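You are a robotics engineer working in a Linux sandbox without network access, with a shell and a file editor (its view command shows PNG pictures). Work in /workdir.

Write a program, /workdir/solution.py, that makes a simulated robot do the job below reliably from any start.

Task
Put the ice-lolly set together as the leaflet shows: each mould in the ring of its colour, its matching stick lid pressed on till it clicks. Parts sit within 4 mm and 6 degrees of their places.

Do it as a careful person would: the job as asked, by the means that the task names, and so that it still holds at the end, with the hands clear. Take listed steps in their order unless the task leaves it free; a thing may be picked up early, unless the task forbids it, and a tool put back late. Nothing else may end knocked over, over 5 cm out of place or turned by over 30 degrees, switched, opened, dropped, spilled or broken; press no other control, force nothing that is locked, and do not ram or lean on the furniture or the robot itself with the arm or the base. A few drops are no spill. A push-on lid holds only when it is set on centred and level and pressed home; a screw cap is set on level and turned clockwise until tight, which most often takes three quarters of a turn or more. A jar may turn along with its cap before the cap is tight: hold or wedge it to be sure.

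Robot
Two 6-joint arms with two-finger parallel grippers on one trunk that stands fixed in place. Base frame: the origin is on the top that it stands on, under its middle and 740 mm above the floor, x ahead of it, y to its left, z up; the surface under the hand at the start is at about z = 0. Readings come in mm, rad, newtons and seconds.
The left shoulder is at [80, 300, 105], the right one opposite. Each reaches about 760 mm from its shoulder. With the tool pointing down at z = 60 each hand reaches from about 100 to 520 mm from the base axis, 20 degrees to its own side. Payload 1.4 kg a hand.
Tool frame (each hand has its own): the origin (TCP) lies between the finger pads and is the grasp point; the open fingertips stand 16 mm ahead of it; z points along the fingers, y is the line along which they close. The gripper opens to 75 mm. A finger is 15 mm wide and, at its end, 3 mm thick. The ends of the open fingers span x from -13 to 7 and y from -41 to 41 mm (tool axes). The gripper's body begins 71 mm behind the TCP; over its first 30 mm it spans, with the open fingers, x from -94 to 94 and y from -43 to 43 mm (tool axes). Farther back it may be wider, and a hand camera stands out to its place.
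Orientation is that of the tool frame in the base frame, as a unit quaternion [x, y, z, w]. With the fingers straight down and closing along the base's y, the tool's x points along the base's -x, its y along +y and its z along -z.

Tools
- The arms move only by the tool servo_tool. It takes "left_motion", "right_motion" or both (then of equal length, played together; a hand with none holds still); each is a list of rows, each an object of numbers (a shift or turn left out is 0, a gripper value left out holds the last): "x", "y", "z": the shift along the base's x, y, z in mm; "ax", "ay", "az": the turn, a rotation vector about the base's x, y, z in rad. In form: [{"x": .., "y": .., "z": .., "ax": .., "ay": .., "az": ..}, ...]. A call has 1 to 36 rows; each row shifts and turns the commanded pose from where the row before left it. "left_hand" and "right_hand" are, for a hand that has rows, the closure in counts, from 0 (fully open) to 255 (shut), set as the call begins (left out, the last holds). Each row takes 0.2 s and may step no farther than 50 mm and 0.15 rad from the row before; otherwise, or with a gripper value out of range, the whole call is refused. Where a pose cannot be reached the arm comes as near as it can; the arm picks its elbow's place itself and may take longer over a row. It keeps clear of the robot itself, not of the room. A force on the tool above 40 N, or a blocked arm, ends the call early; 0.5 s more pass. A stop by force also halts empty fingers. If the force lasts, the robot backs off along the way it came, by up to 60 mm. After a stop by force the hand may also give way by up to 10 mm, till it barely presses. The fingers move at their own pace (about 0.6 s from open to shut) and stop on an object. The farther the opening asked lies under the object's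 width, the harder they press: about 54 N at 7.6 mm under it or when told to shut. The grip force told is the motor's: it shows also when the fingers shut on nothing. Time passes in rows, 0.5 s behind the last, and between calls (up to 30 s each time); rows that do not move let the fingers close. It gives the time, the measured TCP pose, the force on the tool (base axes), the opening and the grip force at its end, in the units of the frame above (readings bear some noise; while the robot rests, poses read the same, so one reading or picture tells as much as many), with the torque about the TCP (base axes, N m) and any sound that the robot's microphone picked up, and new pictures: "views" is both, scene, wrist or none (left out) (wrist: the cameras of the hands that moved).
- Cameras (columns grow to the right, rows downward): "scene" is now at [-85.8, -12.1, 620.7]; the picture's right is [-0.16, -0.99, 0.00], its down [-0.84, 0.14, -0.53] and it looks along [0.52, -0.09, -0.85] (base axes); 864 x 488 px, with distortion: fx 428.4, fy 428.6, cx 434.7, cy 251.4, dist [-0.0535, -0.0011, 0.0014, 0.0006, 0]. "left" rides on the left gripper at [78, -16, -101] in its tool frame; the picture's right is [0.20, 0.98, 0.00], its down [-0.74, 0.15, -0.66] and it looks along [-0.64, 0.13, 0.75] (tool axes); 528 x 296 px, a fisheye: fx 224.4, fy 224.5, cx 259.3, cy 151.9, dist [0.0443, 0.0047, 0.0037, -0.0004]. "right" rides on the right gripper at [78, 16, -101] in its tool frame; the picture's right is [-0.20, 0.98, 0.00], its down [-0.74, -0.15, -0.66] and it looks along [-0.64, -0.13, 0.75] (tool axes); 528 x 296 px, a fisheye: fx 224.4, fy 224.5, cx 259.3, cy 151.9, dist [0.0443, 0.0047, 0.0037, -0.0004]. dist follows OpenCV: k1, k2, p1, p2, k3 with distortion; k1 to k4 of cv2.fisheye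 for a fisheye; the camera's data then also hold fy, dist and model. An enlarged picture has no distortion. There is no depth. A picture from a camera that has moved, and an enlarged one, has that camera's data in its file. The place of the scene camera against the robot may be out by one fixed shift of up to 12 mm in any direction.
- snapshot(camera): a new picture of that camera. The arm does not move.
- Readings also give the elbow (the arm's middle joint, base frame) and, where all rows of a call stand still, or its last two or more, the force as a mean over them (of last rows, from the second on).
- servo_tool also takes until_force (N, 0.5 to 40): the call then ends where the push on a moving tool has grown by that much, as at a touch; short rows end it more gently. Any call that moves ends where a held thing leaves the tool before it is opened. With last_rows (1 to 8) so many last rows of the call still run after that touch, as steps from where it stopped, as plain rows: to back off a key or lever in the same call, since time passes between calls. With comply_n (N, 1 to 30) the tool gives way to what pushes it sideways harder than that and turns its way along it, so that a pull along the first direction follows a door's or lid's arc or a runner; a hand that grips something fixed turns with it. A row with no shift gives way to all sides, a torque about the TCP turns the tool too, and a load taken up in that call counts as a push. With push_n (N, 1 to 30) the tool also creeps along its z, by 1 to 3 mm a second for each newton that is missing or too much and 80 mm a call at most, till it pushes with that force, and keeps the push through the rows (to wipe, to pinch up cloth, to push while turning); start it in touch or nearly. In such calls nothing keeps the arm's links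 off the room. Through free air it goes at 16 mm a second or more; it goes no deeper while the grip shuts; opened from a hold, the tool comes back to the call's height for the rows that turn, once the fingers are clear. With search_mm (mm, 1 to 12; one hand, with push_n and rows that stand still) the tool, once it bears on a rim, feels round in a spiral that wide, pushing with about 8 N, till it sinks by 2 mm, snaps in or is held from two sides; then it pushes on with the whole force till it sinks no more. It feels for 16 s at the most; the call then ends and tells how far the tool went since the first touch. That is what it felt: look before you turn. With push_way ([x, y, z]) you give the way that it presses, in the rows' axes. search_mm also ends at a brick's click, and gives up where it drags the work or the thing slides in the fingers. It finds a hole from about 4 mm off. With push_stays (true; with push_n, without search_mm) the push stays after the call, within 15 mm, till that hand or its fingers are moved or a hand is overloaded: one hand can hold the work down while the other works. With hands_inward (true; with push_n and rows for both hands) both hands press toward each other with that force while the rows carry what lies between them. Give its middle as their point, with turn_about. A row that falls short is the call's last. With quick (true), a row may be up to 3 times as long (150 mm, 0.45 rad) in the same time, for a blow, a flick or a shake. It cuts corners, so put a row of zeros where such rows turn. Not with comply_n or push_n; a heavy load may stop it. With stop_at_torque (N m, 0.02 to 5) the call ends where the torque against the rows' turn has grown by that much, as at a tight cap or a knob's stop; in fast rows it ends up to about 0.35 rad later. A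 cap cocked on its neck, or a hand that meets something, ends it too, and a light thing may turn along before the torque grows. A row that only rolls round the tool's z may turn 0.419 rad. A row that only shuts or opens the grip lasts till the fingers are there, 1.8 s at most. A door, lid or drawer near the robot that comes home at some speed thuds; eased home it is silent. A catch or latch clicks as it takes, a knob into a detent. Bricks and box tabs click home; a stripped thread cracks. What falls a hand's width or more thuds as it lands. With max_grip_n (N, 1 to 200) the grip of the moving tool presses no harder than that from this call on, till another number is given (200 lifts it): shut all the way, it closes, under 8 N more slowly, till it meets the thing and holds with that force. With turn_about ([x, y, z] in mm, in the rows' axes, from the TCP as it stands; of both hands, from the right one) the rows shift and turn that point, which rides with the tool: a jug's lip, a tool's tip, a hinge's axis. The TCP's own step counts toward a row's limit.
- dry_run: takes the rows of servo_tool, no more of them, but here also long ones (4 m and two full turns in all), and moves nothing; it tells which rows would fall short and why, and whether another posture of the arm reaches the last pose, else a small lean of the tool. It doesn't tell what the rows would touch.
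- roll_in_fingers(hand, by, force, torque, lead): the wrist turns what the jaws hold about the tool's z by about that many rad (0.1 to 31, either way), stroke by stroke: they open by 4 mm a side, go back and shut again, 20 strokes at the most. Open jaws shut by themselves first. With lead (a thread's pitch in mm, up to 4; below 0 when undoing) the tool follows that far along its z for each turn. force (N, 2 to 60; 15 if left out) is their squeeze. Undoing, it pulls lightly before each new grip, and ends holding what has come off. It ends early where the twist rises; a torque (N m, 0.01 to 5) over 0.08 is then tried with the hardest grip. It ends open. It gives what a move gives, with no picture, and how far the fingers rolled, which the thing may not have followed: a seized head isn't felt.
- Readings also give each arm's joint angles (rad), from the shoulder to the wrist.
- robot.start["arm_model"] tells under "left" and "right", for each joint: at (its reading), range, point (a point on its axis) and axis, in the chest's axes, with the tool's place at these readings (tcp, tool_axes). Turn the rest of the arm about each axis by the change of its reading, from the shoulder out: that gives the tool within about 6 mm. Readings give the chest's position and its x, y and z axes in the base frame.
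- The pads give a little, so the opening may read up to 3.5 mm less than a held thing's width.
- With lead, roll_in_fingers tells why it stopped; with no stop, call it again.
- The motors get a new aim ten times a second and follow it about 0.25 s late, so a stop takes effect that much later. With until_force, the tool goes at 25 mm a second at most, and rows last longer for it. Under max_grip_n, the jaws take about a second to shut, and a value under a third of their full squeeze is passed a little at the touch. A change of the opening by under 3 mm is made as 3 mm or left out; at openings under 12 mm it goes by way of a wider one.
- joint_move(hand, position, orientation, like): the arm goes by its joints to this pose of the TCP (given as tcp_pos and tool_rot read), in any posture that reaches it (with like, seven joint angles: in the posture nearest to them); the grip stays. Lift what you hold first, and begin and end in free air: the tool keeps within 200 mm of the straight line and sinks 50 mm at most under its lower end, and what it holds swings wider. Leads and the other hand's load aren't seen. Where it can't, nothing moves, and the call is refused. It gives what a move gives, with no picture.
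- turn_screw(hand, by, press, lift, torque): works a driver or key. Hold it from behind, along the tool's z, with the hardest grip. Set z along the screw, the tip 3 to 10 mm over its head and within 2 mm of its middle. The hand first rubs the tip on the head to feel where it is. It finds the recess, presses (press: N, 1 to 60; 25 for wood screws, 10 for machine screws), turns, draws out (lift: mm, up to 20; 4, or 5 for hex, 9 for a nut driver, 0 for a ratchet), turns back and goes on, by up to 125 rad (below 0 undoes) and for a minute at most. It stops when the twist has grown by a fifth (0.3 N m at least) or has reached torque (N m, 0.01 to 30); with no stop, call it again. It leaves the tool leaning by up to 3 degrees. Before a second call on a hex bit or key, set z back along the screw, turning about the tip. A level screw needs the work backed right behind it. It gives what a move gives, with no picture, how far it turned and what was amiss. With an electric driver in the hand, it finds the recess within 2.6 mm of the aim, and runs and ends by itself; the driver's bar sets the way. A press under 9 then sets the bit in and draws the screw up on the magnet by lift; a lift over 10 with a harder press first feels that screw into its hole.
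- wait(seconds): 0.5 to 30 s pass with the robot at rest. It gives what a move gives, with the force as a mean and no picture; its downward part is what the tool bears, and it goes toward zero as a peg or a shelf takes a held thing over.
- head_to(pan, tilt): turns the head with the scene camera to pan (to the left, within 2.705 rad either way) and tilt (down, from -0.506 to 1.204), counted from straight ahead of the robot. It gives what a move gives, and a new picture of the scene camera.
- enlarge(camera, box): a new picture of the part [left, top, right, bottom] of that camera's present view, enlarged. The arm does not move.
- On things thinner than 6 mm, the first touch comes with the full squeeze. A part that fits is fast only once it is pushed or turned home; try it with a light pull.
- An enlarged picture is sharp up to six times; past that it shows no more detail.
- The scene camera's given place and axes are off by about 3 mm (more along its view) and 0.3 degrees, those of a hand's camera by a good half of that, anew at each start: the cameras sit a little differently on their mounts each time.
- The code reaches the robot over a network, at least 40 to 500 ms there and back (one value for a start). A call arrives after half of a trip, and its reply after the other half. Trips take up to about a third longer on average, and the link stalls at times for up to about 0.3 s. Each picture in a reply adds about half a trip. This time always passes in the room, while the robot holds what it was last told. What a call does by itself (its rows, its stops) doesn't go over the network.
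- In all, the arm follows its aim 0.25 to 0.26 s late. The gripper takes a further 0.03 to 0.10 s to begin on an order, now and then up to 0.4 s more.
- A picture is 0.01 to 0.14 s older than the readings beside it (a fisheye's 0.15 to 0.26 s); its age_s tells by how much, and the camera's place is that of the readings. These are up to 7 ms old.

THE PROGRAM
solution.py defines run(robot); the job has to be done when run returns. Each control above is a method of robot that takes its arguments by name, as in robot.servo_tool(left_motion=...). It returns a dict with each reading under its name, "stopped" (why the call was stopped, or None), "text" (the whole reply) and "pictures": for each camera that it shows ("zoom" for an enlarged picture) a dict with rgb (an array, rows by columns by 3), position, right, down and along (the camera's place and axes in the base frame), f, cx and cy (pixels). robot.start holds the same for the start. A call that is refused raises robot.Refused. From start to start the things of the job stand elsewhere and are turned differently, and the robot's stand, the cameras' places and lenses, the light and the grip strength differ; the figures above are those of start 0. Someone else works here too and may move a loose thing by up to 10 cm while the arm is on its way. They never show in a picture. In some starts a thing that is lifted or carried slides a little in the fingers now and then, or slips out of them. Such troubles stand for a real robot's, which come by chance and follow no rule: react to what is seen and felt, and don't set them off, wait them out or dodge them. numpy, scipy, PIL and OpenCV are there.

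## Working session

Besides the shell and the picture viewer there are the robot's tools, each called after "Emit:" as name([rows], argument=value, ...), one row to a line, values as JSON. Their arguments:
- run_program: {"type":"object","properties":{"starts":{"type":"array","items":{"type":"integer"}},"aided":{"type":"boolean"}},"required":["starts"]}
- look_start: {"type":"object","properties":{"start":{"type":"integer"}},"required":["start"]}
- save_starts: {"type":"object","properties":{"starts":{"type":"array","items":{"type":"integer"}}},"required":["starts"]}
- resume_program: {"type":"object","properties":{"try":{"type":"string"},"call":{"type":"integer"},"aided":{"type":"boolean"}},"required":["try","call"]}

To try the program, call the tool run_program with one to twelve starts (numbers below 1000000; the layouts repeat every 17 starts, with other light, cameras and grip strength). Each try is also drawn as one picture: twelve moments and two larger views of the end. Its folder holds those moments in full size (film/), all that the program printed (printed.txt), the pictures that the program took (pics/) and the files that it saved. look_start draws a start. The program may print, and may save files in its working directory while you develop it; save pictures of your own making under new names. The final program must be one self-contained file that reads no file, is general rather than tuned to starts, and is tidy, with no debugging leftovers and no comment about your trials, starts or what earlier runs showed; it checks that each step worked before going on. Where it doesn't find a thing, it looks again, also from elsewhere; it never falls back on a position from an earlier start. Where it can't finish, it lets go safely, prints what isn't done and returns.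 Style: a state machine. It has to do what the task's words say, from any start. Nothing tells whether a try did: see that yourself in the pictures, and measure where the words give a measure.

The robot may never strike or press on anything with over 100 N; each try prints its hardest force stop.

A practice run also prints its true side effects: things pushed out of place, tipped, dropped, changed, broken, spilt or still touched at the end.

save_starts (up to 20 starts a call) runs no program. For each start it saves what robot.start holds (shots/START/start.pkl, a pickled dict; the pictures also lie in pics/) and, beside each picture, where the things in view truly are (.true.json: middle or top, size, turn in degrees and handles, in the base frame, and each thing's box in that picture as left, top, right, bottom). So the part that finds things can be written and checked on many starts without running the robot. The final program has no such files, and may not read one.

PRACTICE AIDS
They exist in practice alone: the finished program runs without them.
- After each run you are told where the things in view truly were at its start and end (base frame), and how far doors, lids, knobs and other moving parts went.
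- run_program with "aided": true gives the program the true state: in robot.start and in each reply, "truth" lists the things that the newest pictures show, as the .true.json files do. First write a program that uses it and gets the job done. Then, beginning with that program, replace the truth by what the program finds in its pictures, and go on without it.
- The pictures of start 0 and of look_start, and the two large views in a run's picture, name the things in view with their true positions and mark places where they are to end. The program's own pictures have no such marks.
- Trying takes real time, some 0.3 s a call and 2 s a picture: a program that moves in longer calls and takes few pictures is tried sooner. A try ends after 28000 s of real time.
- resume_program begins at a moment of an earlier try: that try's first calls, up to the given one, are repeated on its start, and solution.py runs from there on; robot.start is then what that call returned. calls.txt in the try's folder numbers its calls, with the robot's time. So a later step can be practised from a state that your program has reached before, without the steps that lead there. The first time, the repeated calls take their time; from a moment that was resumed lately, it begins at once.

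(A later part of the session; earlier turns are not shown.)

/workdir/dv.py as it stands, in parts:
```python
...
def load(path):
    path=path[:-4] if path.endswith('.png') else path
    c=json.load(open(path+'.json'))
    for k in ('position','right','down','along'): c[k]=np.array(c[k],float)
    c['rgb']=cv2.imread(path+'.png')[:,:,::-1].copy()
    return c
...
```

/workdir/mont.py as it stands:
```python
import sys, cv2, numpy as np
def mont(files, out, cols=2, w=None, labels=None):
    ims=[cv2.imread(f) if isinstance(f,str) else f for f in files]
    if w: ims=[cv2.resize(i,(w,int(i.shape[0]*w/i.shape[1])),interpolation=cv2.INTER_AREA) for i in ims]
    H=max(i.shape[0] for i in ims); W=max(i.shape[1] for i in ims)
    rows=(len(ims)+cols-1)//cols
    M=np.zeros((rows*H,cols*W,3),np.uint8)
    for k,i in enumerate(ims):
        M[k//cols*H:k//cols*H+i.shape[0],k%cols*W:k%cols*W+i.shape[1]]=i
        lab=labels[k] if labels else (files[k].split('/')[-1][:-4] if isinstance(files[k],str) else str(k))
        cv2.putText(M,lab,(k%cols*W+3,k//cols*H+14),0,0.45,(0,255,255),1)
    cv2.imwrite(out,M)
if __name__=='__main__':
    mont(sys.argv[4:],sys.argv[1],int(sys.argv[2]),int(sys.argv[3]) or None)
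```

Emit:
run_program(starts=[221,222,223,224,225,226,227,228,229,230,231,232], aided=false)

```text
start 221: the program ran to its end; ended at 1272 s after 603 calls; force stops 0; side effects: none; picture: runs/065_start221/film.png
truly, at the start (base frame, mm): steel lolly stand middle [353.0, -59.0, 34.0], turned 92.0 degrees; white rack plate middle [246.0, -367.0, 25.0], turned -111.0 degrees; green lolly mould middle [490.0, 233.0, 51.0], turned -99.0 degrees; purple lolly mould middle [415.0, 225.0, 51.0], turned -90.0 degrees; orange lolly mould middle [503.0, 124.0, 51.0], turned 50.0 degrees; yellow lolly mould middle [131.0, 140.0, 19.0], turned 90.0 degrees; red lolly mould middle [245.0, 219.0, 51.0], turned 163.0 degrees; blue lolly mould middle [498.0, 307.0, 51.0], turned -89.0 degrees; blue stick lid middle [526.0, -132.0, 24.0], turned -152.0 degrees; yellow stick lid middle [555.0, -363.0, 24.0], turned -26.0 degrees; red stick lid middle [441.0, -552.0, 24.0], turned -120.0 degrees; orange stick lid middle [414.0, -301.0, 56.0], turned -85.0 degrees; green stick lid middle [421.0, -381.0, 56.0], turned -85.0 degrees; purple stick lid middle [429.0, -460.0, 56.0], turned -85.0 degrees; left mould board middle [375.0, 225.0, 22.0], turned -90.0 degrees; small teal t-shirt middle [369.0, 449.0, 43.0], its own corners (two of the hem, then the upper outer ends) [[363.0, 514.0, 5.0], [372.0, 456.0, 5.0], [263.0, 413.0, 5.0], [444.0, 502.0, 5.0]], the middle of its top edge [347.0, 403.0, 12.0], 16% lying open
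truly, at the end (base frame, mm): steel lolly stand middle [353.0, -59.0, 34.0], turned 92.0 degrees; white rack plate middle [354.0, -59.0, 67.0], turned 92.0 degrees; green lolly mould middle [402.0, -121.0, 55.0], turned -102.0 degrees; purple lolly mould middle [398.0, 6.0, 55.0], turned -116.0 degrees; orange lolly mould middle [308.0, -61.0, 55.0], turned -38.0 degrees; yellow lolly mould middle [307.0, 3.0, 55.0], turned 167.0 degrees; red lolly mould middle [311.0, -125.0, 55.0], turned 77.0 degrees; blue lolly mould middle [400.0, -58.0, 55.0], turned -155.0 degrees; blue stick lid middle [400.0, -58.0, 89.0], turned -97.0 degrees; yellow stick lid middle [307.0, 3.0, 89.0], turned 159.0 degrees; red stick lid middle [311.0, -125.0, 89.0], turned 140.0 degrees; orange stick lid middle [308.0, -61.0, 89.0], turned -32.0 degrees; green stick lid middle [402.0, -121.0, 89.0], turned -32.0 degrees; purple stick lid middle [398.0, 6.0, 89.0], turned 1.0 degrees
carry: the left arm was stopped: stopped in row 5 (left hand): the held thing left the tool; the commanded pose is now the measured one
carry: the right arm was stopped: stopped in row 13 (right hand): the held thing left the tool; the commanded pose is now the measured one
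carry: the right arm was stopped: stopped in row 12 (right hand): the held thing left the tool; the commanded pose is now the measured one

start 222: the program ran to its end; ended at 1101 s after 577 calls; force stops 0; side effects: none; picture: runs/065_start222/film.png
truly, at the start (base frame, mm): steel lolly stand middle [345.0, -80.0, 34.0], turned -90.0 degrees; white rack plate middle [214.0, -420.0, 25.0], turned 96.0 degrees; green lolly mould middle [313.0, 87.0, 51.0], turned -12.0 degrees; purple lolly mould middle [415.0, 225.0, 51.0], turned -90.0 degrees; orange lolly mould middle [415.0, 145.0, 51.0], turned -90.0 degrees; yellow lolly mould middle [266.0, 187.0, 51.0], turned 157.0 degrees; red lolly mould middle [330.0, 225.0, 51.0], turned -90.0 degrees; blue lolly mould middle [497.0, 242.0, 51.0], turned 142.0 degrees; blue stick lid middle [524.0, -21.0, 24.0], turned 42.0 degrees; yellow stick lid middle [560.0, -406.0, 24.0], turned -38.0 degrees; red stick lid middle [497.0, -465.0, 56.0], turned -90.0 degrees; orange stick lid middle [550.0, -159.0, 24.0], turned -52.0 degrees; green stick lid middle [423.0, -470.0, 30.0], turned 162.0 degrees; purple stick lid middle [553.0, -535.0, 24.0], turned -2.0 degrees; left mould board middle [375.0, 225.0, 22.0], turned -90.0 degrees; small teal t-shirt middle [369.0, 449.0, 43.0], its own corners (two of the hem, then the upper outer ends) [[363.0, 514.0, 5.0], [372.0, 456.0, 5.0], [263.0, 413.0, 5.0], [444.0, 502.0, 5.0]], the middle of its top edge [347.0, 403.0, 12.0], 16% lying open
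truly, at the end (base frame, mm): steel lolly stand middle [345.0, -80.0, 34.0], turned -90.0 degrees; white rack plate middle [346.0, -81.0, 67.0], turned -90.0 degrees; green lolly mould middle [300.0, -17.0, 55.0], turned -25.0 degrees; purple lolly mould middle [299.0, -145.0, 55.0], turned -135.0 degrees; orange lolly mould middle [391.0, -82.0, 55.0], turned -105.0 degrees; yellow lolly mould middle [390.0, -145.0, 55.0], turned 135.0 degrees; red lolly mould middle [392.0, -17.0, 55.0], turned 179.0 degrees; blue lolly mould middle [299.0, -80.0, 55.0], turned 104.0 degrees; blue stick lid middle [299.0, -80.0, 89.0], turned -179.0 degrees; yellow stick lid middle [390.0, -145.0, 89.0], turned -108.0 degrees; red stick lid middle [392.0, -17.0, 89.0], turned -29.0 degrees; orange stick lid middle [391.0, -82.0, 89.0], turned 151.0 degrees; green stick lid middle [300.0, -17.0, 89.0], turned -78.0 degrees; purple stick lid middle [299.0, -145.0, 89.0], turned 64.0 degrees
carry: the right arm was stopped: stopped in row 10 (right hand): the held thing left the tool; the commanded pose is now the measured one

start 223: the program ran to its end; ended at 1233 s after 564 calls; force stops 0; side effects: none; picture: runs/065_start223/film.png
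truly, at the start (base frame, mm): steel lolly stand middle [299.0, -79.0, 34.0], turned 76.0 degrees; white rack plate middle [255.0, -432.0, 25.0], turned 83.0 degrees; green lolly mould middle [528.0, 210.0, 51.0], turned -115.0 degrees; purple lolly mould middle [415.0, 225.0, 51.0], turned -90.0 degrees; orange lolly mould middle [511.0, 135.0, 51.0], turned -95.0 degrees; yellow lolly mould middle [266.0, 303.0, 51.0], turned 177.0 degrees; red lolly mould middle [245.0, 218.0, 51.0], turned 81.0 degrees; blue lolly mould middle [330.0, 145.0, 51.0], turned -90.0 degrees; blue stick lid middle [554.0, -152.0, 17.0], turned -128.0 degrees; yellow stick lid middle [494.0, -377.0, 56.0], turned -90.0 degrees; red stick lid middle [552.0, -438.0, 24.0], turned -24.0 degrees; orange stick lid middle [488.0, -110.0, 24.0], turned -173.0 degrees; green stick lid middle [419.0, -378.0, 56.0], turned -90.0 degrees; purple stick lid middle [467.0, -536.0, 24.0], turned -24.0 degrees; left mould board middle [375.0, 225.0, 22.0], turned -90.0 degrees; small teal t-shirt middle [369.0, 449.0, 43.0], its own corners (two of the hem, then the upper outer ends) [[363.0, 514.0, 5.0], [372.0, 456.0, 5.0], [263.0, 413.0, 5.0], [444.0, 502.0, 5.0]], the middle of its top edge [347.0, 403.0, 12.0], 16% lying open
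truly, at the end (base frame, mm): steel lolly stand middle [299.0, -79.0, 34.0], turned 76.0 degrees; white rack plate middle [298.0, -80.0, 67.0], turned 76.0 degrees; green lolly mould middle [329.0, -152.0, 55.0], turned -180.0 degrees; purple lolly mould middle [357.0, -28.0, 55.0], turned -123.0 degrees; orange lolly mould middle [253.0, -70.0, 55.0], turned 148.0 degrees; yellow lolly mould middle [270.0, -6.0, 55.0], turned 58.0 degrees; red lolly mould middle [239.0, -131.0, 55.0], turned 92.0 degrees; blue lolly mould middle [342.0, -90.0, 55.0], turned -116.0 degrees; blue stick lid middle [342.0, -90.0, 89.0], turned 5.0 degrees; yellow stick lid middle [270.0, -6.0, 89.0], turned -17.0 degrees; red stick lid middle [239.0, -131.0, 89.0], turned 65.0 degrees; orange stick lid middle [253.0, -70.0, 89.0], turned -100.0 degrees; green stick lid middle [329.0, -152.0, 89.0], turned -51.0 degrees; purple stick lid middle [357.0, -28.0, 89.0], turned 169.0 degrees

start 224: the program ran to its end; ended at 1045 s after 532 calls; force stops 0; side effects: none; picture: runs/065_start224/film.png
truly, at the start (base frame, mm): steel lolly stand middle [351.0, -1.0, 34.0], turned 169.0 degrees; white rack plate middle [204.0, -303.0, 25.0], turned -90.0 degrees; green lolly mould middle [451.0, 339.0, 51.0], turned -43.0 degrees; purple lolly mould middle [456.0, 230.0, 51.0], turned 78.0 degrees; orange lolly mould middle [419.0, 161.0, 51.0], turned -140.0 degrees; yellow lolly mould middle [189.0, 376.0, 51.0], turned 124.0 degrees; red lolly mould middle [175.0, 234.0, 51.0], turned -69.0 degrees; blue lolly mould middle [280.0, 195.0, 51.0], turned -90.0 degrees; blue stick lid middle [445.0, -156.0, 24.0], turned 114.0 degrees; yellow stick lid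 middle [573.0, -418.0, 24.0], turned -109.0 degrees; red stick lid middle [404.0, -399.0, 56.0], turned -100.0 degrees; orange stick lid middle [357.0, -229.0, 56.0], turned -100.0 degrees; green stick lid middle [343.0, -308.0, 56.0], turned -100.0 degrees; purple stick lid middle [330.0, -386.0, 56.0], turned -100.0 degrees; right mould board middle [297.0, -300.0, 32.0], turned -100.0 degrees; left mould board middle [325.0, 275.0, 22.0], turned -90.0 degrees
truly, at the end (base frame, mm): steel lolly stand middle [351.0, -1.0, 34.0], turned 169.0 degrees; white rack plate middle [352.0, -1.0, 67.0], turned 169.0 degrees; green lolly mould middle [423.0, 31.0, 55.0], turned -95.0 degrees; purple lolly mould middle [297.0, 55.0, 55.0], turned 34.0 degrees; orange lolly mould middle [344.0, -46.0, 55.0], turned -176.0 degrees; yellow lolly mould middle [280.0, -33.0, 55.0], turned -24.0 degrees; red lolly mould middle [407.0, -58.0, 55.0], turned 160.0 degrees; blue lolly mould middle [362.0, 43.0, 55.0], turned -86.0 degrees; blue stick lid middle [362.0, 43.0, 89.0], turned 169.0 degrees; yellow stick lid middle [280.0, -33.0, 89.0], turned -132.0 degrees; red stick lid middle [407.0, -58.0, 89.0], turned -57.0 degrees; orange stick lid middle [344.0, -46.0, 89.0], turned -94.0 degrees; green stick lid middle [423.0, 31.0, 89.0], turned 2.0 degrees; purple stick lid middle [297.0, 55.0, 89.0], turned -62.0 degrees
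approach: the hand met something on its way to the yellow lid
carry: the right arm was stopped: stopped in row 4 (right hand): the held thing left the tool; the commanded pose is now the measured one

start 225: the program ran to its end; ended at 918 s after 497 calls; force stops 0; side effects: none; picture: runs/065_start225/film.png
truly, at the start (base frame, mm): steel lolly stand middle [376.0, -162.0, 34.0], turned -145.0 degrees; white rack plate middle [249.0, -478.0, 25.0], turned 110.0 degrees; green lolly mould middle [415.0, 205.0, 51.0], turned -90.0 degrees; purple lolly mould middle [488.0, 108.0, 51.0], turned -165.0 degrees; orange lolly mould middle [415.0, 45.0, 51.0], turned -90.0 degrees; yellow lolly mould middle [330.0, 205.0, 51.0], turned -90.0 degrees; red lolly mould middle [244.0, 202.0, 51.0], turned -163.0 degrees; blue lolly mould middle [495.0, 181.0, 51.0], turned 52.0 degrees; blue stick lid middle [545.0, -233.0, 24.0], turned -82.0 degrees; yellow stick lid middle [580.0, -459.0, 17.0], turned 73.0 degrees; red stick lid middle [497.0, -565.0, 56.0], turned -90.0 degrees; orange stick lid middle [422.0, -405.0, 56.0], turned -90.0 degrees; green stick lid middle [422.0, -485.0, 56.0], turned -90.0 degrees; purple stick lid middle [422.0, -565.0, 56.0], turned -90.0 degrees; small teal t-shirt middle [366.0, 349.0, 42.0], its own corners (two of the hem, then the upper outer ends) [[363.0, 414.0, 5.0], [372.0, 356.0, 5.0], [263.0, 313.0, 5.0], [444.0, 402.0, 5.0]], the middle of its top edge [346.0, 303.0, 12.0], 17% lying open; washing basket middle [355.0, 355.0, 45.0], turned 180.0 degrees
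truly, at the end (base frame, mm): steel lolly stand middle [376.0, -162.0, 34.0], turned -145.0 degrees; white rack plate middle [377.0, -162.0, 67.0], turned -145.0 degrees; green lolly mould middle [405.0, -88.0, 55.0], turned -101.0 degrees; purple lolly mould middle [299.0, -160.0, 55.0], turned 140.0 degrees; orange lolly mould middle [403.0, -199.0, 55.0], turned -134.0 degrees; yellow lolly mould middle [350.0, -236.0, 55.0], turned 170.0 degrees; red lolly mould middle [456.0, -163.0, 55.0], turned 137.0 degrees; blue lolly mould middle [352.0, -125.0, 55.0], turned -10.0 degrees; blue stick lid middle [352.0, -125.0, 89.0], turned 157.0 degrees; yellow stick lid middle [350.0, -236.0, 89.0], turned -53.0 degrees; red stick lid middle [456.0, -163.0, 89.0], turned -39.0 degrees; orange stick lid middle [403.0, -199.0, 89.0], turned -56.0 degrees; green stick lid middle [405.0, -88.0, 89.0], turned -17.0 degrees; purple stick lid middle [299.0, -160.0, 89.0], turned -35.0 degrees
lay_down: the yellow lid met something on its way down

start 226: the program ran to its end; ended at 1096 s after 683 calls; force stops 0; side effects: none; picture: runs/065_start226/film.png
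truly, at the start (base frame, mm): steel lolly stand middle [373.0, -196.0, 34.0], turned 173.0 degrees; white rack plate middle [242.0, -512.0, 25.0], turned 167.0 degrees; green lolly mould middle [415.0, 205.0, 51.0], turned -90.0 degrees; purple lolly mould middle [415.0, 125.0, 51.0], turned -90.0 degrees; orange lolly mould middle [428.0, -88.0, 23.0], turned -16.0 degrees; yellow lolly mould middle [238.0, 176.0, 51.0], turned -16.0 degrees; red lolly mould middle [206.0, 91.0, 43.0], turned 131.0 degrees; blue lolly mould middle [481.0, 103.0, 51.0], turned -148.0 degrees; blue stick lid middle [497.0, -405.0, 56.0], turned -90.0 degrees; yellow stick lid middle [497.0, -485.0, 56.0], turned -90.0 degrees; red stick lid middle [545.0, -653.0, 24.0], turned -96.0 degrees; orange stick lid middle [514.0, -221.0, 17.0], turned -157.0 degrees; green stick lid middle [422.0, -485.0, 56.0], turned -90.0 degrees; purple stick lid middle [414.0, -651.0, 24.0], turned -130.0 degrees; small teal t-shirt middle [369.0, 349.0, 42.0], its own corners (two of the hem, then the upper outer ends) [[363.0, 414.0, 5.0], [372.0, 356.0, 5.0], [263.0, 313.0, 5.0], [444.0, 402.0, 5.0]], the middle of its top edge [347.0, 303.0, 12.0], 17% lying open; washing basket middle [355.0, 355.0, 45.0], turned 180.0 degrees
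truly, at the end (base frame, mm): steel lolly stand middle [373.0, -196.0, 34.0], turned 173.0 degrees; white rack plate middle [373.0, -196.0, 67.0], turned 174.0 degrees; green lolly mould middle [443.0, -157.0, 55.0], turned 39.0 degrees; purple lolly mould middle [315.0, -143.0, 55.0], turned -128.0 degrees; orange lolly mould middle [368.0, -241.0, 55.0], turned 12.0 degrees; yellow lolly mould middle [305.0, -234.0, 55.0], turned -111.0 degrees; red lolly mould middle [432.0, -248.0, 55.0], turned 65.0 degrees; blue lolly mould middle [377.0, -150.0, 55.0], turned -162.0 degrees; blue stick lid middle [377.0, -150.0, 89.0], turned -53.0 degrees; yellow stick lid middle [305.0, -234.0, 89.0], turned -84.0 degrees; red stick lid middle [432.0, -248.0, 89.0], turned 168.0 degrees; orange stick lid middle [368.0, -241.0, 89.0], turned -100.0 degrees; green stick lid middle [442.0, -157.0, 89.0], turned -39.0 degrees; purple stick lid middle [315.0, -143.0, 89.0], turned 29.0 degrees
seat_mould: the left arm cannot reach that far

start 227: the program ran to its end; ended at 1291 s after 595 calls; force stops 0; side effects: none; picture: runs/065_start227/film.png
truly, at the start (base frame, mm): steel lolly stand middle [329.0, 45.0, 34.0], turned -26.0 degrees; white rack plate middle [269.0, -388.0, 25.0], turned -80.0 degrees; green lolly mould middle [483.0, 336.0, 51.0], turned -59.0 degrees; purple lolly mould middle [415.0, 325.0, 51.0], turned -90.0 degrees; orange lolly mould middle [515.0, 208.0, 51.0], turned 155.0 degrees; yellow lolly mould middle [257.0, 266.0, 51.0], turned 123.0 degrees; red lolly mould middle [265.0, 419.0, 51.0], turned -145.0 degrees; blue lolly mould middle [330.0, 245.0, 51.0], turned -90.0 degrees; blue stick lid middle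 [555.0, -106.0, 24.0], turned 81.0 degrees; yellow stick lid middle [482.0, -294.0, 56.0], turned -91.0 degrees; red stick lid middle [414.0, -521.0, 24.0], turned 132.0 degrees; orange stick lid middle [517.0, 31.0, 24.0], turned 2.0 degrees; green stick lid middle [407.0, -293.0, 56.0], turned -91.0 degrees; purple stick lid middle [404.0, -487.0, 24.0], turned -109.0 degrees; right mould board middle [360.0, -292.0, 32.0], turned -91.0 degrees; left mould board middle [375.0, 325.0, 22.0], turned -90.0 degrees
truly, at the end (base frame, mm): steel lolly stand middle [329.0, 45.0, 34.0], turned -26.0 degrees; white rack plate middle [330.0, 45.0, 67.0], turned -26.0 degrees; green lolly mould middle [253.0, 31.0, 55.0], turned -123.0 degrees; purple lolly mould middle [369.0, -24.0, 55.0], turned -134.0 degrees; orange lolly mould middle [350.0, 87.0, 55.0], turned 174.0 degrees; yellow lolly mould middle [408.0, 59.0, 55.0], turned 41.0 degrees; red lolly mould middle [292.0, 114.0, 55.0], turned 103.0 degrees; blue lolly mould middle [311.0, 3.0, 55.0], turned -110.0 degrees; blue stick lid middle [311.0, 3.0, 89.0], turned -15.0 degrees; yellow stick lid middle [408.0, 59.0, 89.0], turned -40.0 degrees; red stick lid middle [292.0, 114.0, 89.0], turned -174.0 degrees; orange stick lid middle [350.0, 87.0, 89.0], turned -143.0 degrees; green stick lid middle [253.0, 31.0, 89.0], turned -27.0 degrees; purple stick lid middle [369.0, -24.0, 89.0], turned -167.0 degrees
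carry: the right arm was stopped: stopped in row 18 (right hand): the held thing left the tool; the commanded pose is now the measured one

start 228: the program ran to its end; ended at 1300 s after 527 calls; force stops 0; side effects: none; picture: runs/065_start228/film.png
truly, at the start (base frame, mm): steel lolly stand middle [295.0, 58.0, 34.0], turned -11.0 degrees; white rack plate middle [278.0, -221.0, 25.0], turned -174.0 degrees; green lolly mould middle [497.0, 408.0, 51.0], turned -141.0 degrees; purple lolly mould middle [485.0, 296.0, 51.0], turned -28.0 degrees; orange lolly mould middle [504.0, 50.0, 43.0], turned 59.0 degrees; yellow lolly mould middle [240.0, 381.0, 51.0], turned 180.0 degrees; red lolly mould middle [246.0, 281.0, 51.0], turned -113.0 degrees; blue lolly mould middle [330.0, 245.0, 51.0], turned -90.0 degrees; blue stick lid middle [463.0, -30.0, 24.0], turned -107.0 degrees; yellow stick lid middle [476.0, -446.0, 24.0], turned -8.0 degrees; red stick lid middle [318.0, -420.0, 32.0], turned -128.0 degrees; orange stick lid middle [439.0, -208.0, 56.0], turned -89.0 degrees; green stick lid middle [440.0, -288.0, 56.0], turned -89.0 degrees; purple stick lid middle [606.0, -534.0, 24.0], turned 64.0 degrees; left mould board middle [375.0, 325.0, 22.0], turned -90.0 degrees; right mould board middle [393.0, -288.0, 32.0], turned -89.0 degrees
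truly, at the end (base frame, mm): steel lolly stand middle [295.0, 58.0, 34.0], turned -11.0 degrees; white rack plate middle [295.0, 59.0, 67.0], turned -11.0 degrees; green lolly mould middle [224.0, 26.0, 55.0], turned 171.0 degrees; purple lolly mould middle [349.0, 1.0, 55.0], turned -82.0 degrees; orange lolly mould middle [304.0, 105.0, 55.0], turned 130.0 degrees; yellow lolly mould middle [368.0, 92.0, 55.0], turned -177.0 degrees; red lolly mould middle [241.0, 115.0, 55.0], turned -176.0 degrees; blue lolly mould middle [286.0, 14.0, 55.0], turned -89.0 degrees; blue stick lid middle [286.0, 14.0, 89.0], turned -175.0 degrees; yellow stick lid middle [368.0, 92.0, 89.0], turned -139.0 degrees; red stick lid middle [241.0, 115.0, 89.0], turned -130.0 degrees; orange stick lid middle [304.0, 104.0, 89.0], turned -34.0 degrees; green stick lid middle [224.0, 26.0, 89.0], turned -18.0 degrees; purple stick lid middle [349.0, 1.0, 89.0], turned -69.0 degrees
carry: the right arm was stopped: stopped in row 14 (right hand): the held thing left the tool; the commanded pose is now the measured one

start 229: the program ran to its end; ended at 994 s after 509 calls; force stops 0; side effects: none; picture: runs/065_start229/film.png
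truly, at the start (base frame, mm): steel lolly stand middle [361.0, 7.0, 34.0], turned 179.0 degrees; white rack plate middle [265.0, -237.0, 25.0], turned -93.0 degrees; green lolly mould middle [415.0, 405.0, 51.0], turned -90.0 degrees; orange lolly mould middle [395.0, 186.0, 51.0], turned -150.0 degrees; yellow lolly mould middle [330.0, 405.0, 51.0], turned -90.0 degrees; red lolly mould middle [258.0, 380.0, 51.0], turned 118.0 degrees; blue lolly mould middle [619.0, 269.0, 18.0], turned -100.0 degrees; blue stick lid middle [543.0, -129.0, 24.0], turned -30.0 degrees; yellow stick lid middle [497.0, -285.0, 56.0], turned -90.0 degrees; red stick lid middle [376.0, -439.0, 24.0], turned -102.0 degrees; orange stick lid middle [450.0, -129.0, 24.0], turned 52.0 degrees; green stick lid middle [494.0, -485.0, 24.0], turned -83.0 degrees; purple stick lid middle [422.0, -365.0, 56.0], turned -90.0 degrees; left mould board middle [375.0, 325.0, 22.0], turned -90.0 degrees; right mould board middle [375.0, -285.0, 32.0], turned -90.0 degrees; small teal t-shirt middle [369.0, 549.0, 43.0], its own corners (two of the hem, then the upper outer ends) [[363.0, 614.0, 5.0], [372.0, 556.0, 5.0], [263.0, 513.0, 5.0], [444.0, 602.0, 5.0]], the middle of its top edge [347.0, 503.0, 12.0], 16% lying open
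truly, at the end (base frame, mm): steel lolly stand middle [361.0, 7.0, 34.0], turned 179.0 degrees; white rack plate middle [360.0, 7.0, 67.0], turned 179.0 degrees; green lolly mould middle [426.0, 53.0, 55.0], turned -136.0 degrees; purple lolly mould middle [297.0, 55.0, 55.0], turned 10.0 degrees; orange lolly mould middle [358.0, -39.0, 55.0], turned -171.0 degrees; yellow lolly mould middle [296.0, -37.0, 55.0], turned -136.0 degrees; red lolly mould middle [423.0, -41.0, 55.0], turned -1.0 degrees; blue lolly mould middle [360.0, 52.0, 55.0], turned 18.0 degrees; blue stick lid middle [360.0, 52.0, 89.0], turned 89.0 degrees; yellow stick lid middle [296.0, -37.0, 89.0], turned -45.0 degrees; red stick lid middle [423.0, -41.0, 89.0], turned 131.0 degrees; orange stick lid middle [358.0, -39.0, 89.0], turned -100.0 degrees; green stick lid middle [426.0, 53.0, 89.0], turned 38.0 degrees; purple stick lid middle [297.0, 55.0, 89.0], turned -30.0 degrees
seat_mould: the plate is not where it was

start 230: the program ran to its end; ended at 1145 s after 718 calls; force stops 0; side effects: none; picture: runs/065_start230/film.png
truly, at the start (base frame, mm): steel lolly stand middle [303.0, -173.0, 34.0], turned -151.0 degrees; white rack plate middle [226.0, -482.0, 25.0], turned -87.0 degrees; green lolly mould middle [447.0, 206.0, 51.0], turned 13.0 degrees; purple lolly mould middle [499.0, 131.0, 51.0], turned 0.0 degrees; orange lolly mould middle [483.0, 19.0, 51.0], turned 164.0 degrees; yellow lolly mould middle [217.0, 218.0, 51.0], turned 111.0 degrees; red lolly mould middle [209.0, 74.0, 51.0], turned -18.0 degrees; blue lolly mould middle [301.0, 40.0, 51.0], turned -90.0 degrees; blue stick lid middle [471.0, -386.0, 56.0], turned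 -79.0 degrees; yellow stick lid middle [517.0, -624.0, 23.0], turned 0.0 degrees; red stick lid middle [501.0, -543.0, 56.0], turned -79.0 degrees; orange stick lid middle [352.0, -418.0, 32.0], turned -98.0 degrees; green stick lid middle [412.0, -478.0, 56.0], turned -79.0 degrees; purple stick lid middle [324.0, -690.0, 24.0], turned -30.0 degrees; small teal t-shirt middle [369.0, 349.0, 42.0], its own corners (two of the hem, then the upper outer ends) [[363.0, 414.0, 5.0], [372.0, 356.0, 5.0], [263.0, 313.0, 5.0], [444.0, 402.0, 5.0]], the middle of its top edge [347.0, 303.0, 12.0], 17% lying open; washing basket middle [355.0, 355.0, 45.0], turned 180.0 degrees
truly, at the end (base frame, mm): steel lolly stand middle [303.0, -173.0, 34.0], turned -151.0 degrees; white rack plate middle [304.0, -172.0, 67.0], turned -151.0 degrees; green lolly mould middle [338.0, -101.0, 55.0], turned 8.0 degrees; purple lolly mould middle [224.0, -163.0, 55.0], turned -82.0 degrees; orange lolly mould middle [326.0, -214.0, 55.0], turned 127.0 degrees; yellow lolly mould middle [270.0, -244.0, 55.0], turned 117.0 degrees; red lolly mould middle [384.0, -182.0, 55.0], turned -76.0 degrees; blue lolly mould middle [282.0, -131.0, 55.0], turned -72.0 degrees; blue stick lid middle [282.0, -131.0, 89.0], turned -35.0 degrees; yellow stick lid middle [270.0, -244.0, 89.0], turned -88.0 degrees; red stick lid middle [384.0, -182.0, 89.0], turned -30.0 degrees; orange stick lid middle [326.0, -214.0, 89.0], turned -158.0 degrees; green stick lid middle [338.0, -101.0, 89.0], turned -15.0 degrees; purple stick lid middle [224.0, -163.0, 89.0], turned 16.0 degrees
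seat_lid: the purple lid did not go down into its place

start 231: the program ran to its end; ended at 1071 s after 554 calls; force stops 0; side effects: none; picture: runs/065_start231/film.png
truly, at the start (base frame, mm): steel lolly stand middle [381.0, -77.0, 34.0], turned -90.0 degrees; white rack plate middle [293.0, -456.0, 25.0], turned 95.0 degrees; green lolly mould middle [510.0, 287.0, 51.0], turned 130.0 degrees; purple lolly mould middle [418.0, 208.0, 51.0], turned -91.0 degrees; orange lolly mould middle [517.0, 84.0, 51.0], turned 88.0 degrees; yellow lolly mould middle [228.0, 231.0, 51.0], turned 62.0 degrees; red lolly mould middle [202.0, 157.0, 43.0], turned -93.0 degrees; blue lolly mould middle [625.0, 216.0, 18.0], turned -100.0 degrees; blue stick lid middle [484.0, -303.0, 56.0], turned -82.0 degrees; yellow stick lid middle [496.0, -382.0, 56.0], turned -82.0 degrees; red stick lid middle [491.0, -595.0, 24.0], turned -5.0 degrees; orange stick lid middle [413.0, -217.0, 24.0], turned 75.0 degrees; green stick lid middle [421.0, -393.0, 56.0], turned -82.0 degrees; purple stick lid middle [507.0, -635.0, 24.0], turned 158.0 degrees; left mould board middle [378.0, 209.0, 22.0], turned -91.0 degrees; small teal t-shirt middle [369.0, 449.0, 43.0], its own corners (two of the hem, then the upper outer ends) [[363.0, 514.0, 5.0], [372.0, 456.0, 5.0], [263.0, 413.0, 5.0], [444.0, 502.0, 5.0]], the middle of its top edge [347.0, 403.0, 12.0], 16% lying open
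truly, at the end (base frame, mm): steel lolly stand middle [381.0, -77.0, 34.0], turned -90.0 degrees; white rack plate middle [382.0, -76.0, 67.0], turned -90.0 degrees; green lolly mould middle [337.0, -11.0, 55.0], turned 81.0 degrees; purple lolly mould middle [334.0, -139.0, 55.0], turned -105.0 degrees; orange lolly mould middle [428.0, -76.0, 55.0], turned 55.0 degrees; yellow lolly mould middle [427.0, -141.0, 55.0], turned 18.0 degrees; red lolly mould middle [428.0, -12.0, 55.0], turned -109.0 degrees; blue lolly mould middle [336.0, -76.0, 55.0], turned 179.0 degrees; blue stick lid middle [336.0, -76.0, 89.0], turned -32.0 degrees; yellow stick lid middle [427.0, -141.0, 89.0], turned -33.0 degrees; red stick lid middle [428.0, -12.0, 89.0], turned 48.0 degrees; orange stick lid middle [428.0, -76.0, 89.0], turned 138.0 degrees; green stick lid middle [337.0, -11.0, 89.0], turned -7.0 degrees; purple stick lid middle [334.0, -139.0, 89.0], turned 175.0 degrees
seat_mould: the right arm was stopped: stopped in row 6 (right hand): the held thing left the tool; the commanded pose is now the measured one

start 232: the program ran to its end; ended at 2740 s after 1244 calls; force stops 0; side effects: none; picture: runs/065_start232/film.png
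truly, at the start (base frame, mm): steel lolly stand middle [242.0, -74.0, 34.0], turned -75.0 degrees; white rack plate middle [244.0, -461.0, 25.0], turned 92.0 degrees; green lolly mould middle [473.0, 265.0, 51.0], turned 66.0 degrees; purple lolly mould middle [462.0, 153.0, 51.0], turned 137.0 degrees; orange lolly mould middle [383.0, 18.0, 19.0], turned 158.0 degrees; yellow lolly mould middle [173.0, 278.0, 51.0], turned 92.0 degrees; red lolly mould middle [178.0, 201.0, 51.0], turned 129.0 degrees; blue lolly mould middle [280.0, 145.0, 51.0], turned -90.0 degrees; blue stick lid middle [458.0, -150.0, 24.0], turned 158.0 degrees; yellow stick lid middle [499.0, -639.0, 24.0], turned -79.0 degrees; red stick lid middle [443.0, -446.0, 56.0], turned -90.0 degrees; orange stick lid middle [321.0, -273.0, 32.0], turned -21.0 degrees; green stick lid middle [367.0, -366.0, 56.0], turned -90.0 degrees; purple stick lid middle [368.0, -446.0, 56.0], turned -90.0 degrees; left mould board middle [325.0, 225.0, 22.0], turned -90.0 degrees; small teal t-shirt middle [319.0, 449.0, 43.0], its own corners (two of the hem, then the upper outer ends) [[313.0, 514.0, 5.0], [322.0, 456.0, 5.0], [213.0, 413.0, 5.0], [394.0, 502.0, 5.0]], the middle of its top edge [297.0, 403.0, 12.0], 16% lying open
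truly, at the end (base frame, mm): steel lolly stand middle [242.0, -74.0, 34.0], turned -75.0 degrees; white rack plate middle [242.0, -73.0, 67.0], turned -75.0 degrees; green lolly mould middle [182.0, -23.0, 55.0], turned 50.0 degrees; purple lolly mould middle [215.0, -147.0, 55.0], turned 85.0 degrees; orange lolly mould middle [286.0, -63.0, 55.0], turned -31.0 degrees; yellow lolly mould middle [302.0, -124.0, 55.0], turned 4.0 degrees; red lolly mould middle [269.0, -1.0, 55.0], turned 152.0 degrees; blue lolly mould middle [198.0, -85.0, 55.0], turned -61.0 degrees; blue stick lid middle [198.0, -85.0, 89.0], turned 107.0 degrees; yellow stick lid middle [302.0, -124.0, 89.0], turned -34.0 degrees; red stick lid middle [269.0, -1.0, 89.0], turned 15.0 degrees; orange stick lid middle [286.0, -63.0, 89.0], turned 56.0 degrees; green stick lid middle [182.0, -23.0, 89.0], turned 34.0 degrees; purple stick lid middle [215.0, -147.0, 89.0], turned -27.0 degrees
seat_plate: the plate did not go down into its place
lay_down: the orange lid met something on its way down
choose: no way to take the plate
reach: a joint of the right arm is at its stop
choose: no way to take the blue lid
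```

```bash
cd /workdir; cat runs/065_start232/printed.txt; ls runs/065_start232 runs/065_start232/film; ls runs/065_start232/pics | wc -l
```

```text
seat_plate: the plate did not go down into its place
lay_down: the orange lid met something on its way down
choose: no way to take the plate
reach: a joint of the right arm is at its stop
choose: no way to take the blue lid
runs/065_start232:
calls.txt
film
film.png
pics
printed.txt
solution.py

runs/065_start232/film:
00_0s.png
01_224s.png
02_780s.png
03_1091s.png
04_1199s.png
05_1364s.png
06_1757s.png
07_2130s.png
08_2354s.png
09_2545s.png
10_2667s.png
11_2740s.png
1196
```

View /workdir/runs/065_start232/film.png

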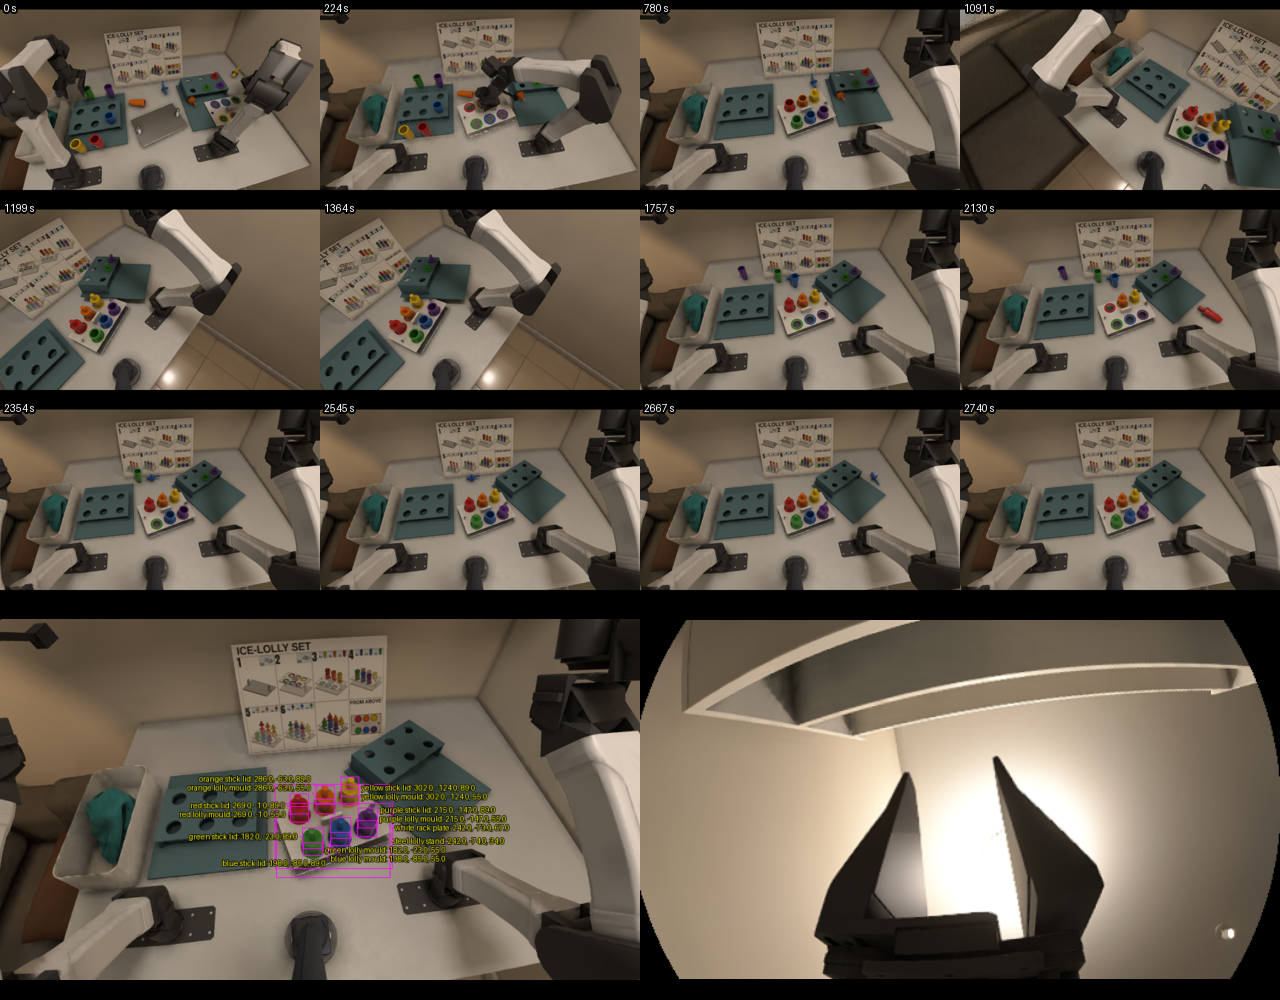

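```bash
cd /workdir; awk '$2>780 && $2<900' runs/065_start232/calls.txt | awk '{printf "%s:%s:%s ",$1,$2,substr($4,1,5)}'; echo; ls runs/065_start232/pics | grep png | sort -n | sed 's/.png//' | awk -F_ '$1>420 && $1<560' | tr '\n' ' '; python3 - <<'E'
import json,glob
for f in sorted(glob.glob('runs/065_start232/pics/*_scene.json'),key=lambda f:int(f.split('/')[-1].split('_')[0]))[:1]: print(json.load(open(f)).keys())
E
```

```text
327:786.8:servo 328:793.3:servo 329:793.6:snaps 330:794.4:enlar 331:798.6:servo 332:799.9:servo 333:801.2:servo 334:802.4:servo 335:804.5:servo 336:807.8:servo 337:808.2:enlar 338:815.8:servo 339:816.2:snaps 340:816.9:enlar 341:818.6:servo 342:819.9:servo 343:821.2:servo 344:822.5:servo 345:824.2:servo 346:831.4:servo 347:831.8:snaps 348:832.4:enlar 349:833.0:enlar 350:833.6:enlar 351:834.2:enlar 352:834.8:enlar 353:835.3:enlar 354:835.9:enlar 355:836.5:enlar 356:837.0:enlar 357:842.6:enlar 358:843.3:enlar 359:844.0:enlar 360:844.8:enlar 361:845.5:enlar 362:846.3:enlar 363:847.0:snaps 364:847.7:enlar 365:848.3:enlar 366:848.9:enlar 367:849.5:enlar 368:850.0:enlar 369:850.6:enlar 370:851.2:enlar 371:851.8:enlar 372:852.4:enlar 373:883.2:servo 374:883.5:snaps 375:884.1:enlar 376:885.8:servo 377:887.1:servo 378:889.8:servo 379:891.7:servo 380:896.0:servo 
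423_zoom 424_scene 425_zoom 426_zoom 427_zoom 428_zoom 429_zoom 430_zoom 431_zoom 432_zoom 433_zoom 435_right 436_zoom 442_left 443_zoom 451_zoom 454_left 455_zoom 459_zoom 469_zoom 470_scene 471_zoom 472_zoom 473_zoom 474_zoom 475_zoom 476_zoom 477_zoom 478_zoom 479_zoom 482_right 483_zoom 489_zoom 491_right 492_zoom 497_zoom 509_zoom 510_scene 511_zoom 512_zoom 513_zoom 514_zoom 515_zoom 516_zoom 517_zoom 518_zoom 519_zoom 520_scene 521_zoom 522_zoom 523_zoom 524_zoom 525_zoom 526_zoom 527_zoom 528_zoom 529_zoom 530_scene 531_scene 532_zoom 533_zoom 534_zoom 535_zoom 536_zoom 537_zoom 538_zoom 539_zoom 540_zoom 541_scene 543_right 544_zoom 546_scene 547_zoom 548_zoom 549_zoom 550_zoom 551_zoom 552_zoom 553_zoom 554_zoom 555_zoom 556_scene 557_scene 558_zoom 559_zoom dict_keys(['position', 'right', 'down', 'along', 'f', 'cx', 'cy', 'fy', 'dist', 'model', 'age_s'])
```

```bash
cd /workdir/runs/065_start232/pics && python3 ../../../mont.py ../../../v/m.png 4 450 470_scene.png 482_right.png 483_zoom.png 489_zoom.png 491_right.png 492_zoom.png 510_scene.png 520_scene.png; cd /workdir; grep -n "state_38" <(ls runs/063_start181); sed -n '/^def gripper_spheres/,/^class Arm/p' core.py; grep -n "^LINKS" -A8 core.py; grep -n '"lid rack"' -A6 core.py | head -24
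```

```text
207:state_380_choose.pkl
def gripper_spheres(hand):
    """Spheres round the shut gripper: x, y, z, radius and the side to which each moves as it opens."""
    y = 18 if hand == "right" else -18
    return np.array([(x, side * thick / 2, z, thick / 2, side) for z, back, thick in FINGER
                     for x in np.linspace(thick / 2 - back, 7 - thick / 2, 4) for side in (-1, 1)]
                    + [corner for side in (-1, 1)
                       for corner in ((-90, side * 26, -62, 6, side), (-90, side * 42, -82, 4, 0))]
                    + [(x, y, -89, 17, 0) for x in (-80, -55, -30, -5) for y in (-33, 0, 33)]
                    + [(-75, 0, -112, 22, 0)] + [(-44, 0, z, 36, 0) for z in (-115, -145, -175)]
                    + [(x, y * x / 86, -122, 15, 0) for x in (5, 30, 55)] + [(86, y, -113, 24, 0)])


class Arm:
1112:LINKS = ([(1, (0, 0, z), 52) for z in (140, 200, 264)] + [(2, (-60, 0, z), 50) for z in (15, 60, 125, 190, 245)]
1113-         + [(3, (0, 0, 60), 45), (3, (-64, 0, WRIST), 44)])
1114-UPPER_LINK = Box((-31, -40, -31), (31, 40, UPPER_ARM))
1115-PEDESTAL = Round([(80, 38), (0, 38)])
1116-
1117-# How stiffly the motors hold the joints (N mm a rad).
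1118-STIFFNESS = np.array([300.0, 300.0, 300.0, 15.0, 15.0, 15.0]) * 1000
1119-JOINT_AXES = (2, 1, 1, 1, 0, 2)
1120-
343:    "lid rack": board_with_rack(17.5, 152, LID_RACK_TOP, LID_HOLES),
344-    "leaflet": [(None, Box((0, -211, 0), (6, 211, 299)), spin(1, rad(28)))],
345-    "basket": [(None, Box((-155, -76, 0), (155, 76, 92)), HERE), (None, Box((-140, -60, 0), (140, 76, 138)), HERE)],
346-    "table": [(None, Box((-850, 0, -50), (0, 1220, 0)), HERE), (None, Box((0, -50, 0), (50, 1220, 900)), HERE),
347-              (None, Box((-1400, -50, 0), (0, 0, 900)), HERE)],
348-    "robot": [(None, Round([(40, 56), (0, 56)], [(560, 34), (40, 34)]), pose((7, 0, 0)))]
349-    + [(None, Box((-36, -101, 0), (36, 101, 4)), pose(base)) for base in ARM_BASE.values()],
--
913:    return [(shape, T) for thing in things if thing.kind in ("table", "mould rack", "lid rack", "stand", "plate")
914-            for _, shape, T in thing.placed() if isinstance(shape, Box) and min(shape.half[:2]) > 50]
915-
916-
917-def resting_pose(kind, tilt, yaw):
918-    """A part's pose on a level face at z = 0, with its middle over the origin."""
919-    part = Thing(kind, spin(2, yaw) @ spin(1, rad(tilt)))
--
1055:                     for thing in self.things if thing.kind == "lid rack" for x, y, _ in LID_HOLES]
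1056-            seats += [thing.T for thing in self.things if thing.kind == "mould"]
1057-            chosen += [T for T in seats if norm(np.cross(T[:3, 3] - eye, ray)) < 30]
1058-        return chosen
1059-
1060-    def locate(self, kind, colour, mask):
1061-        """The best explanation of some of the mask by a part, at rest or leaning on something, and its merit (mm2)."""
--
```

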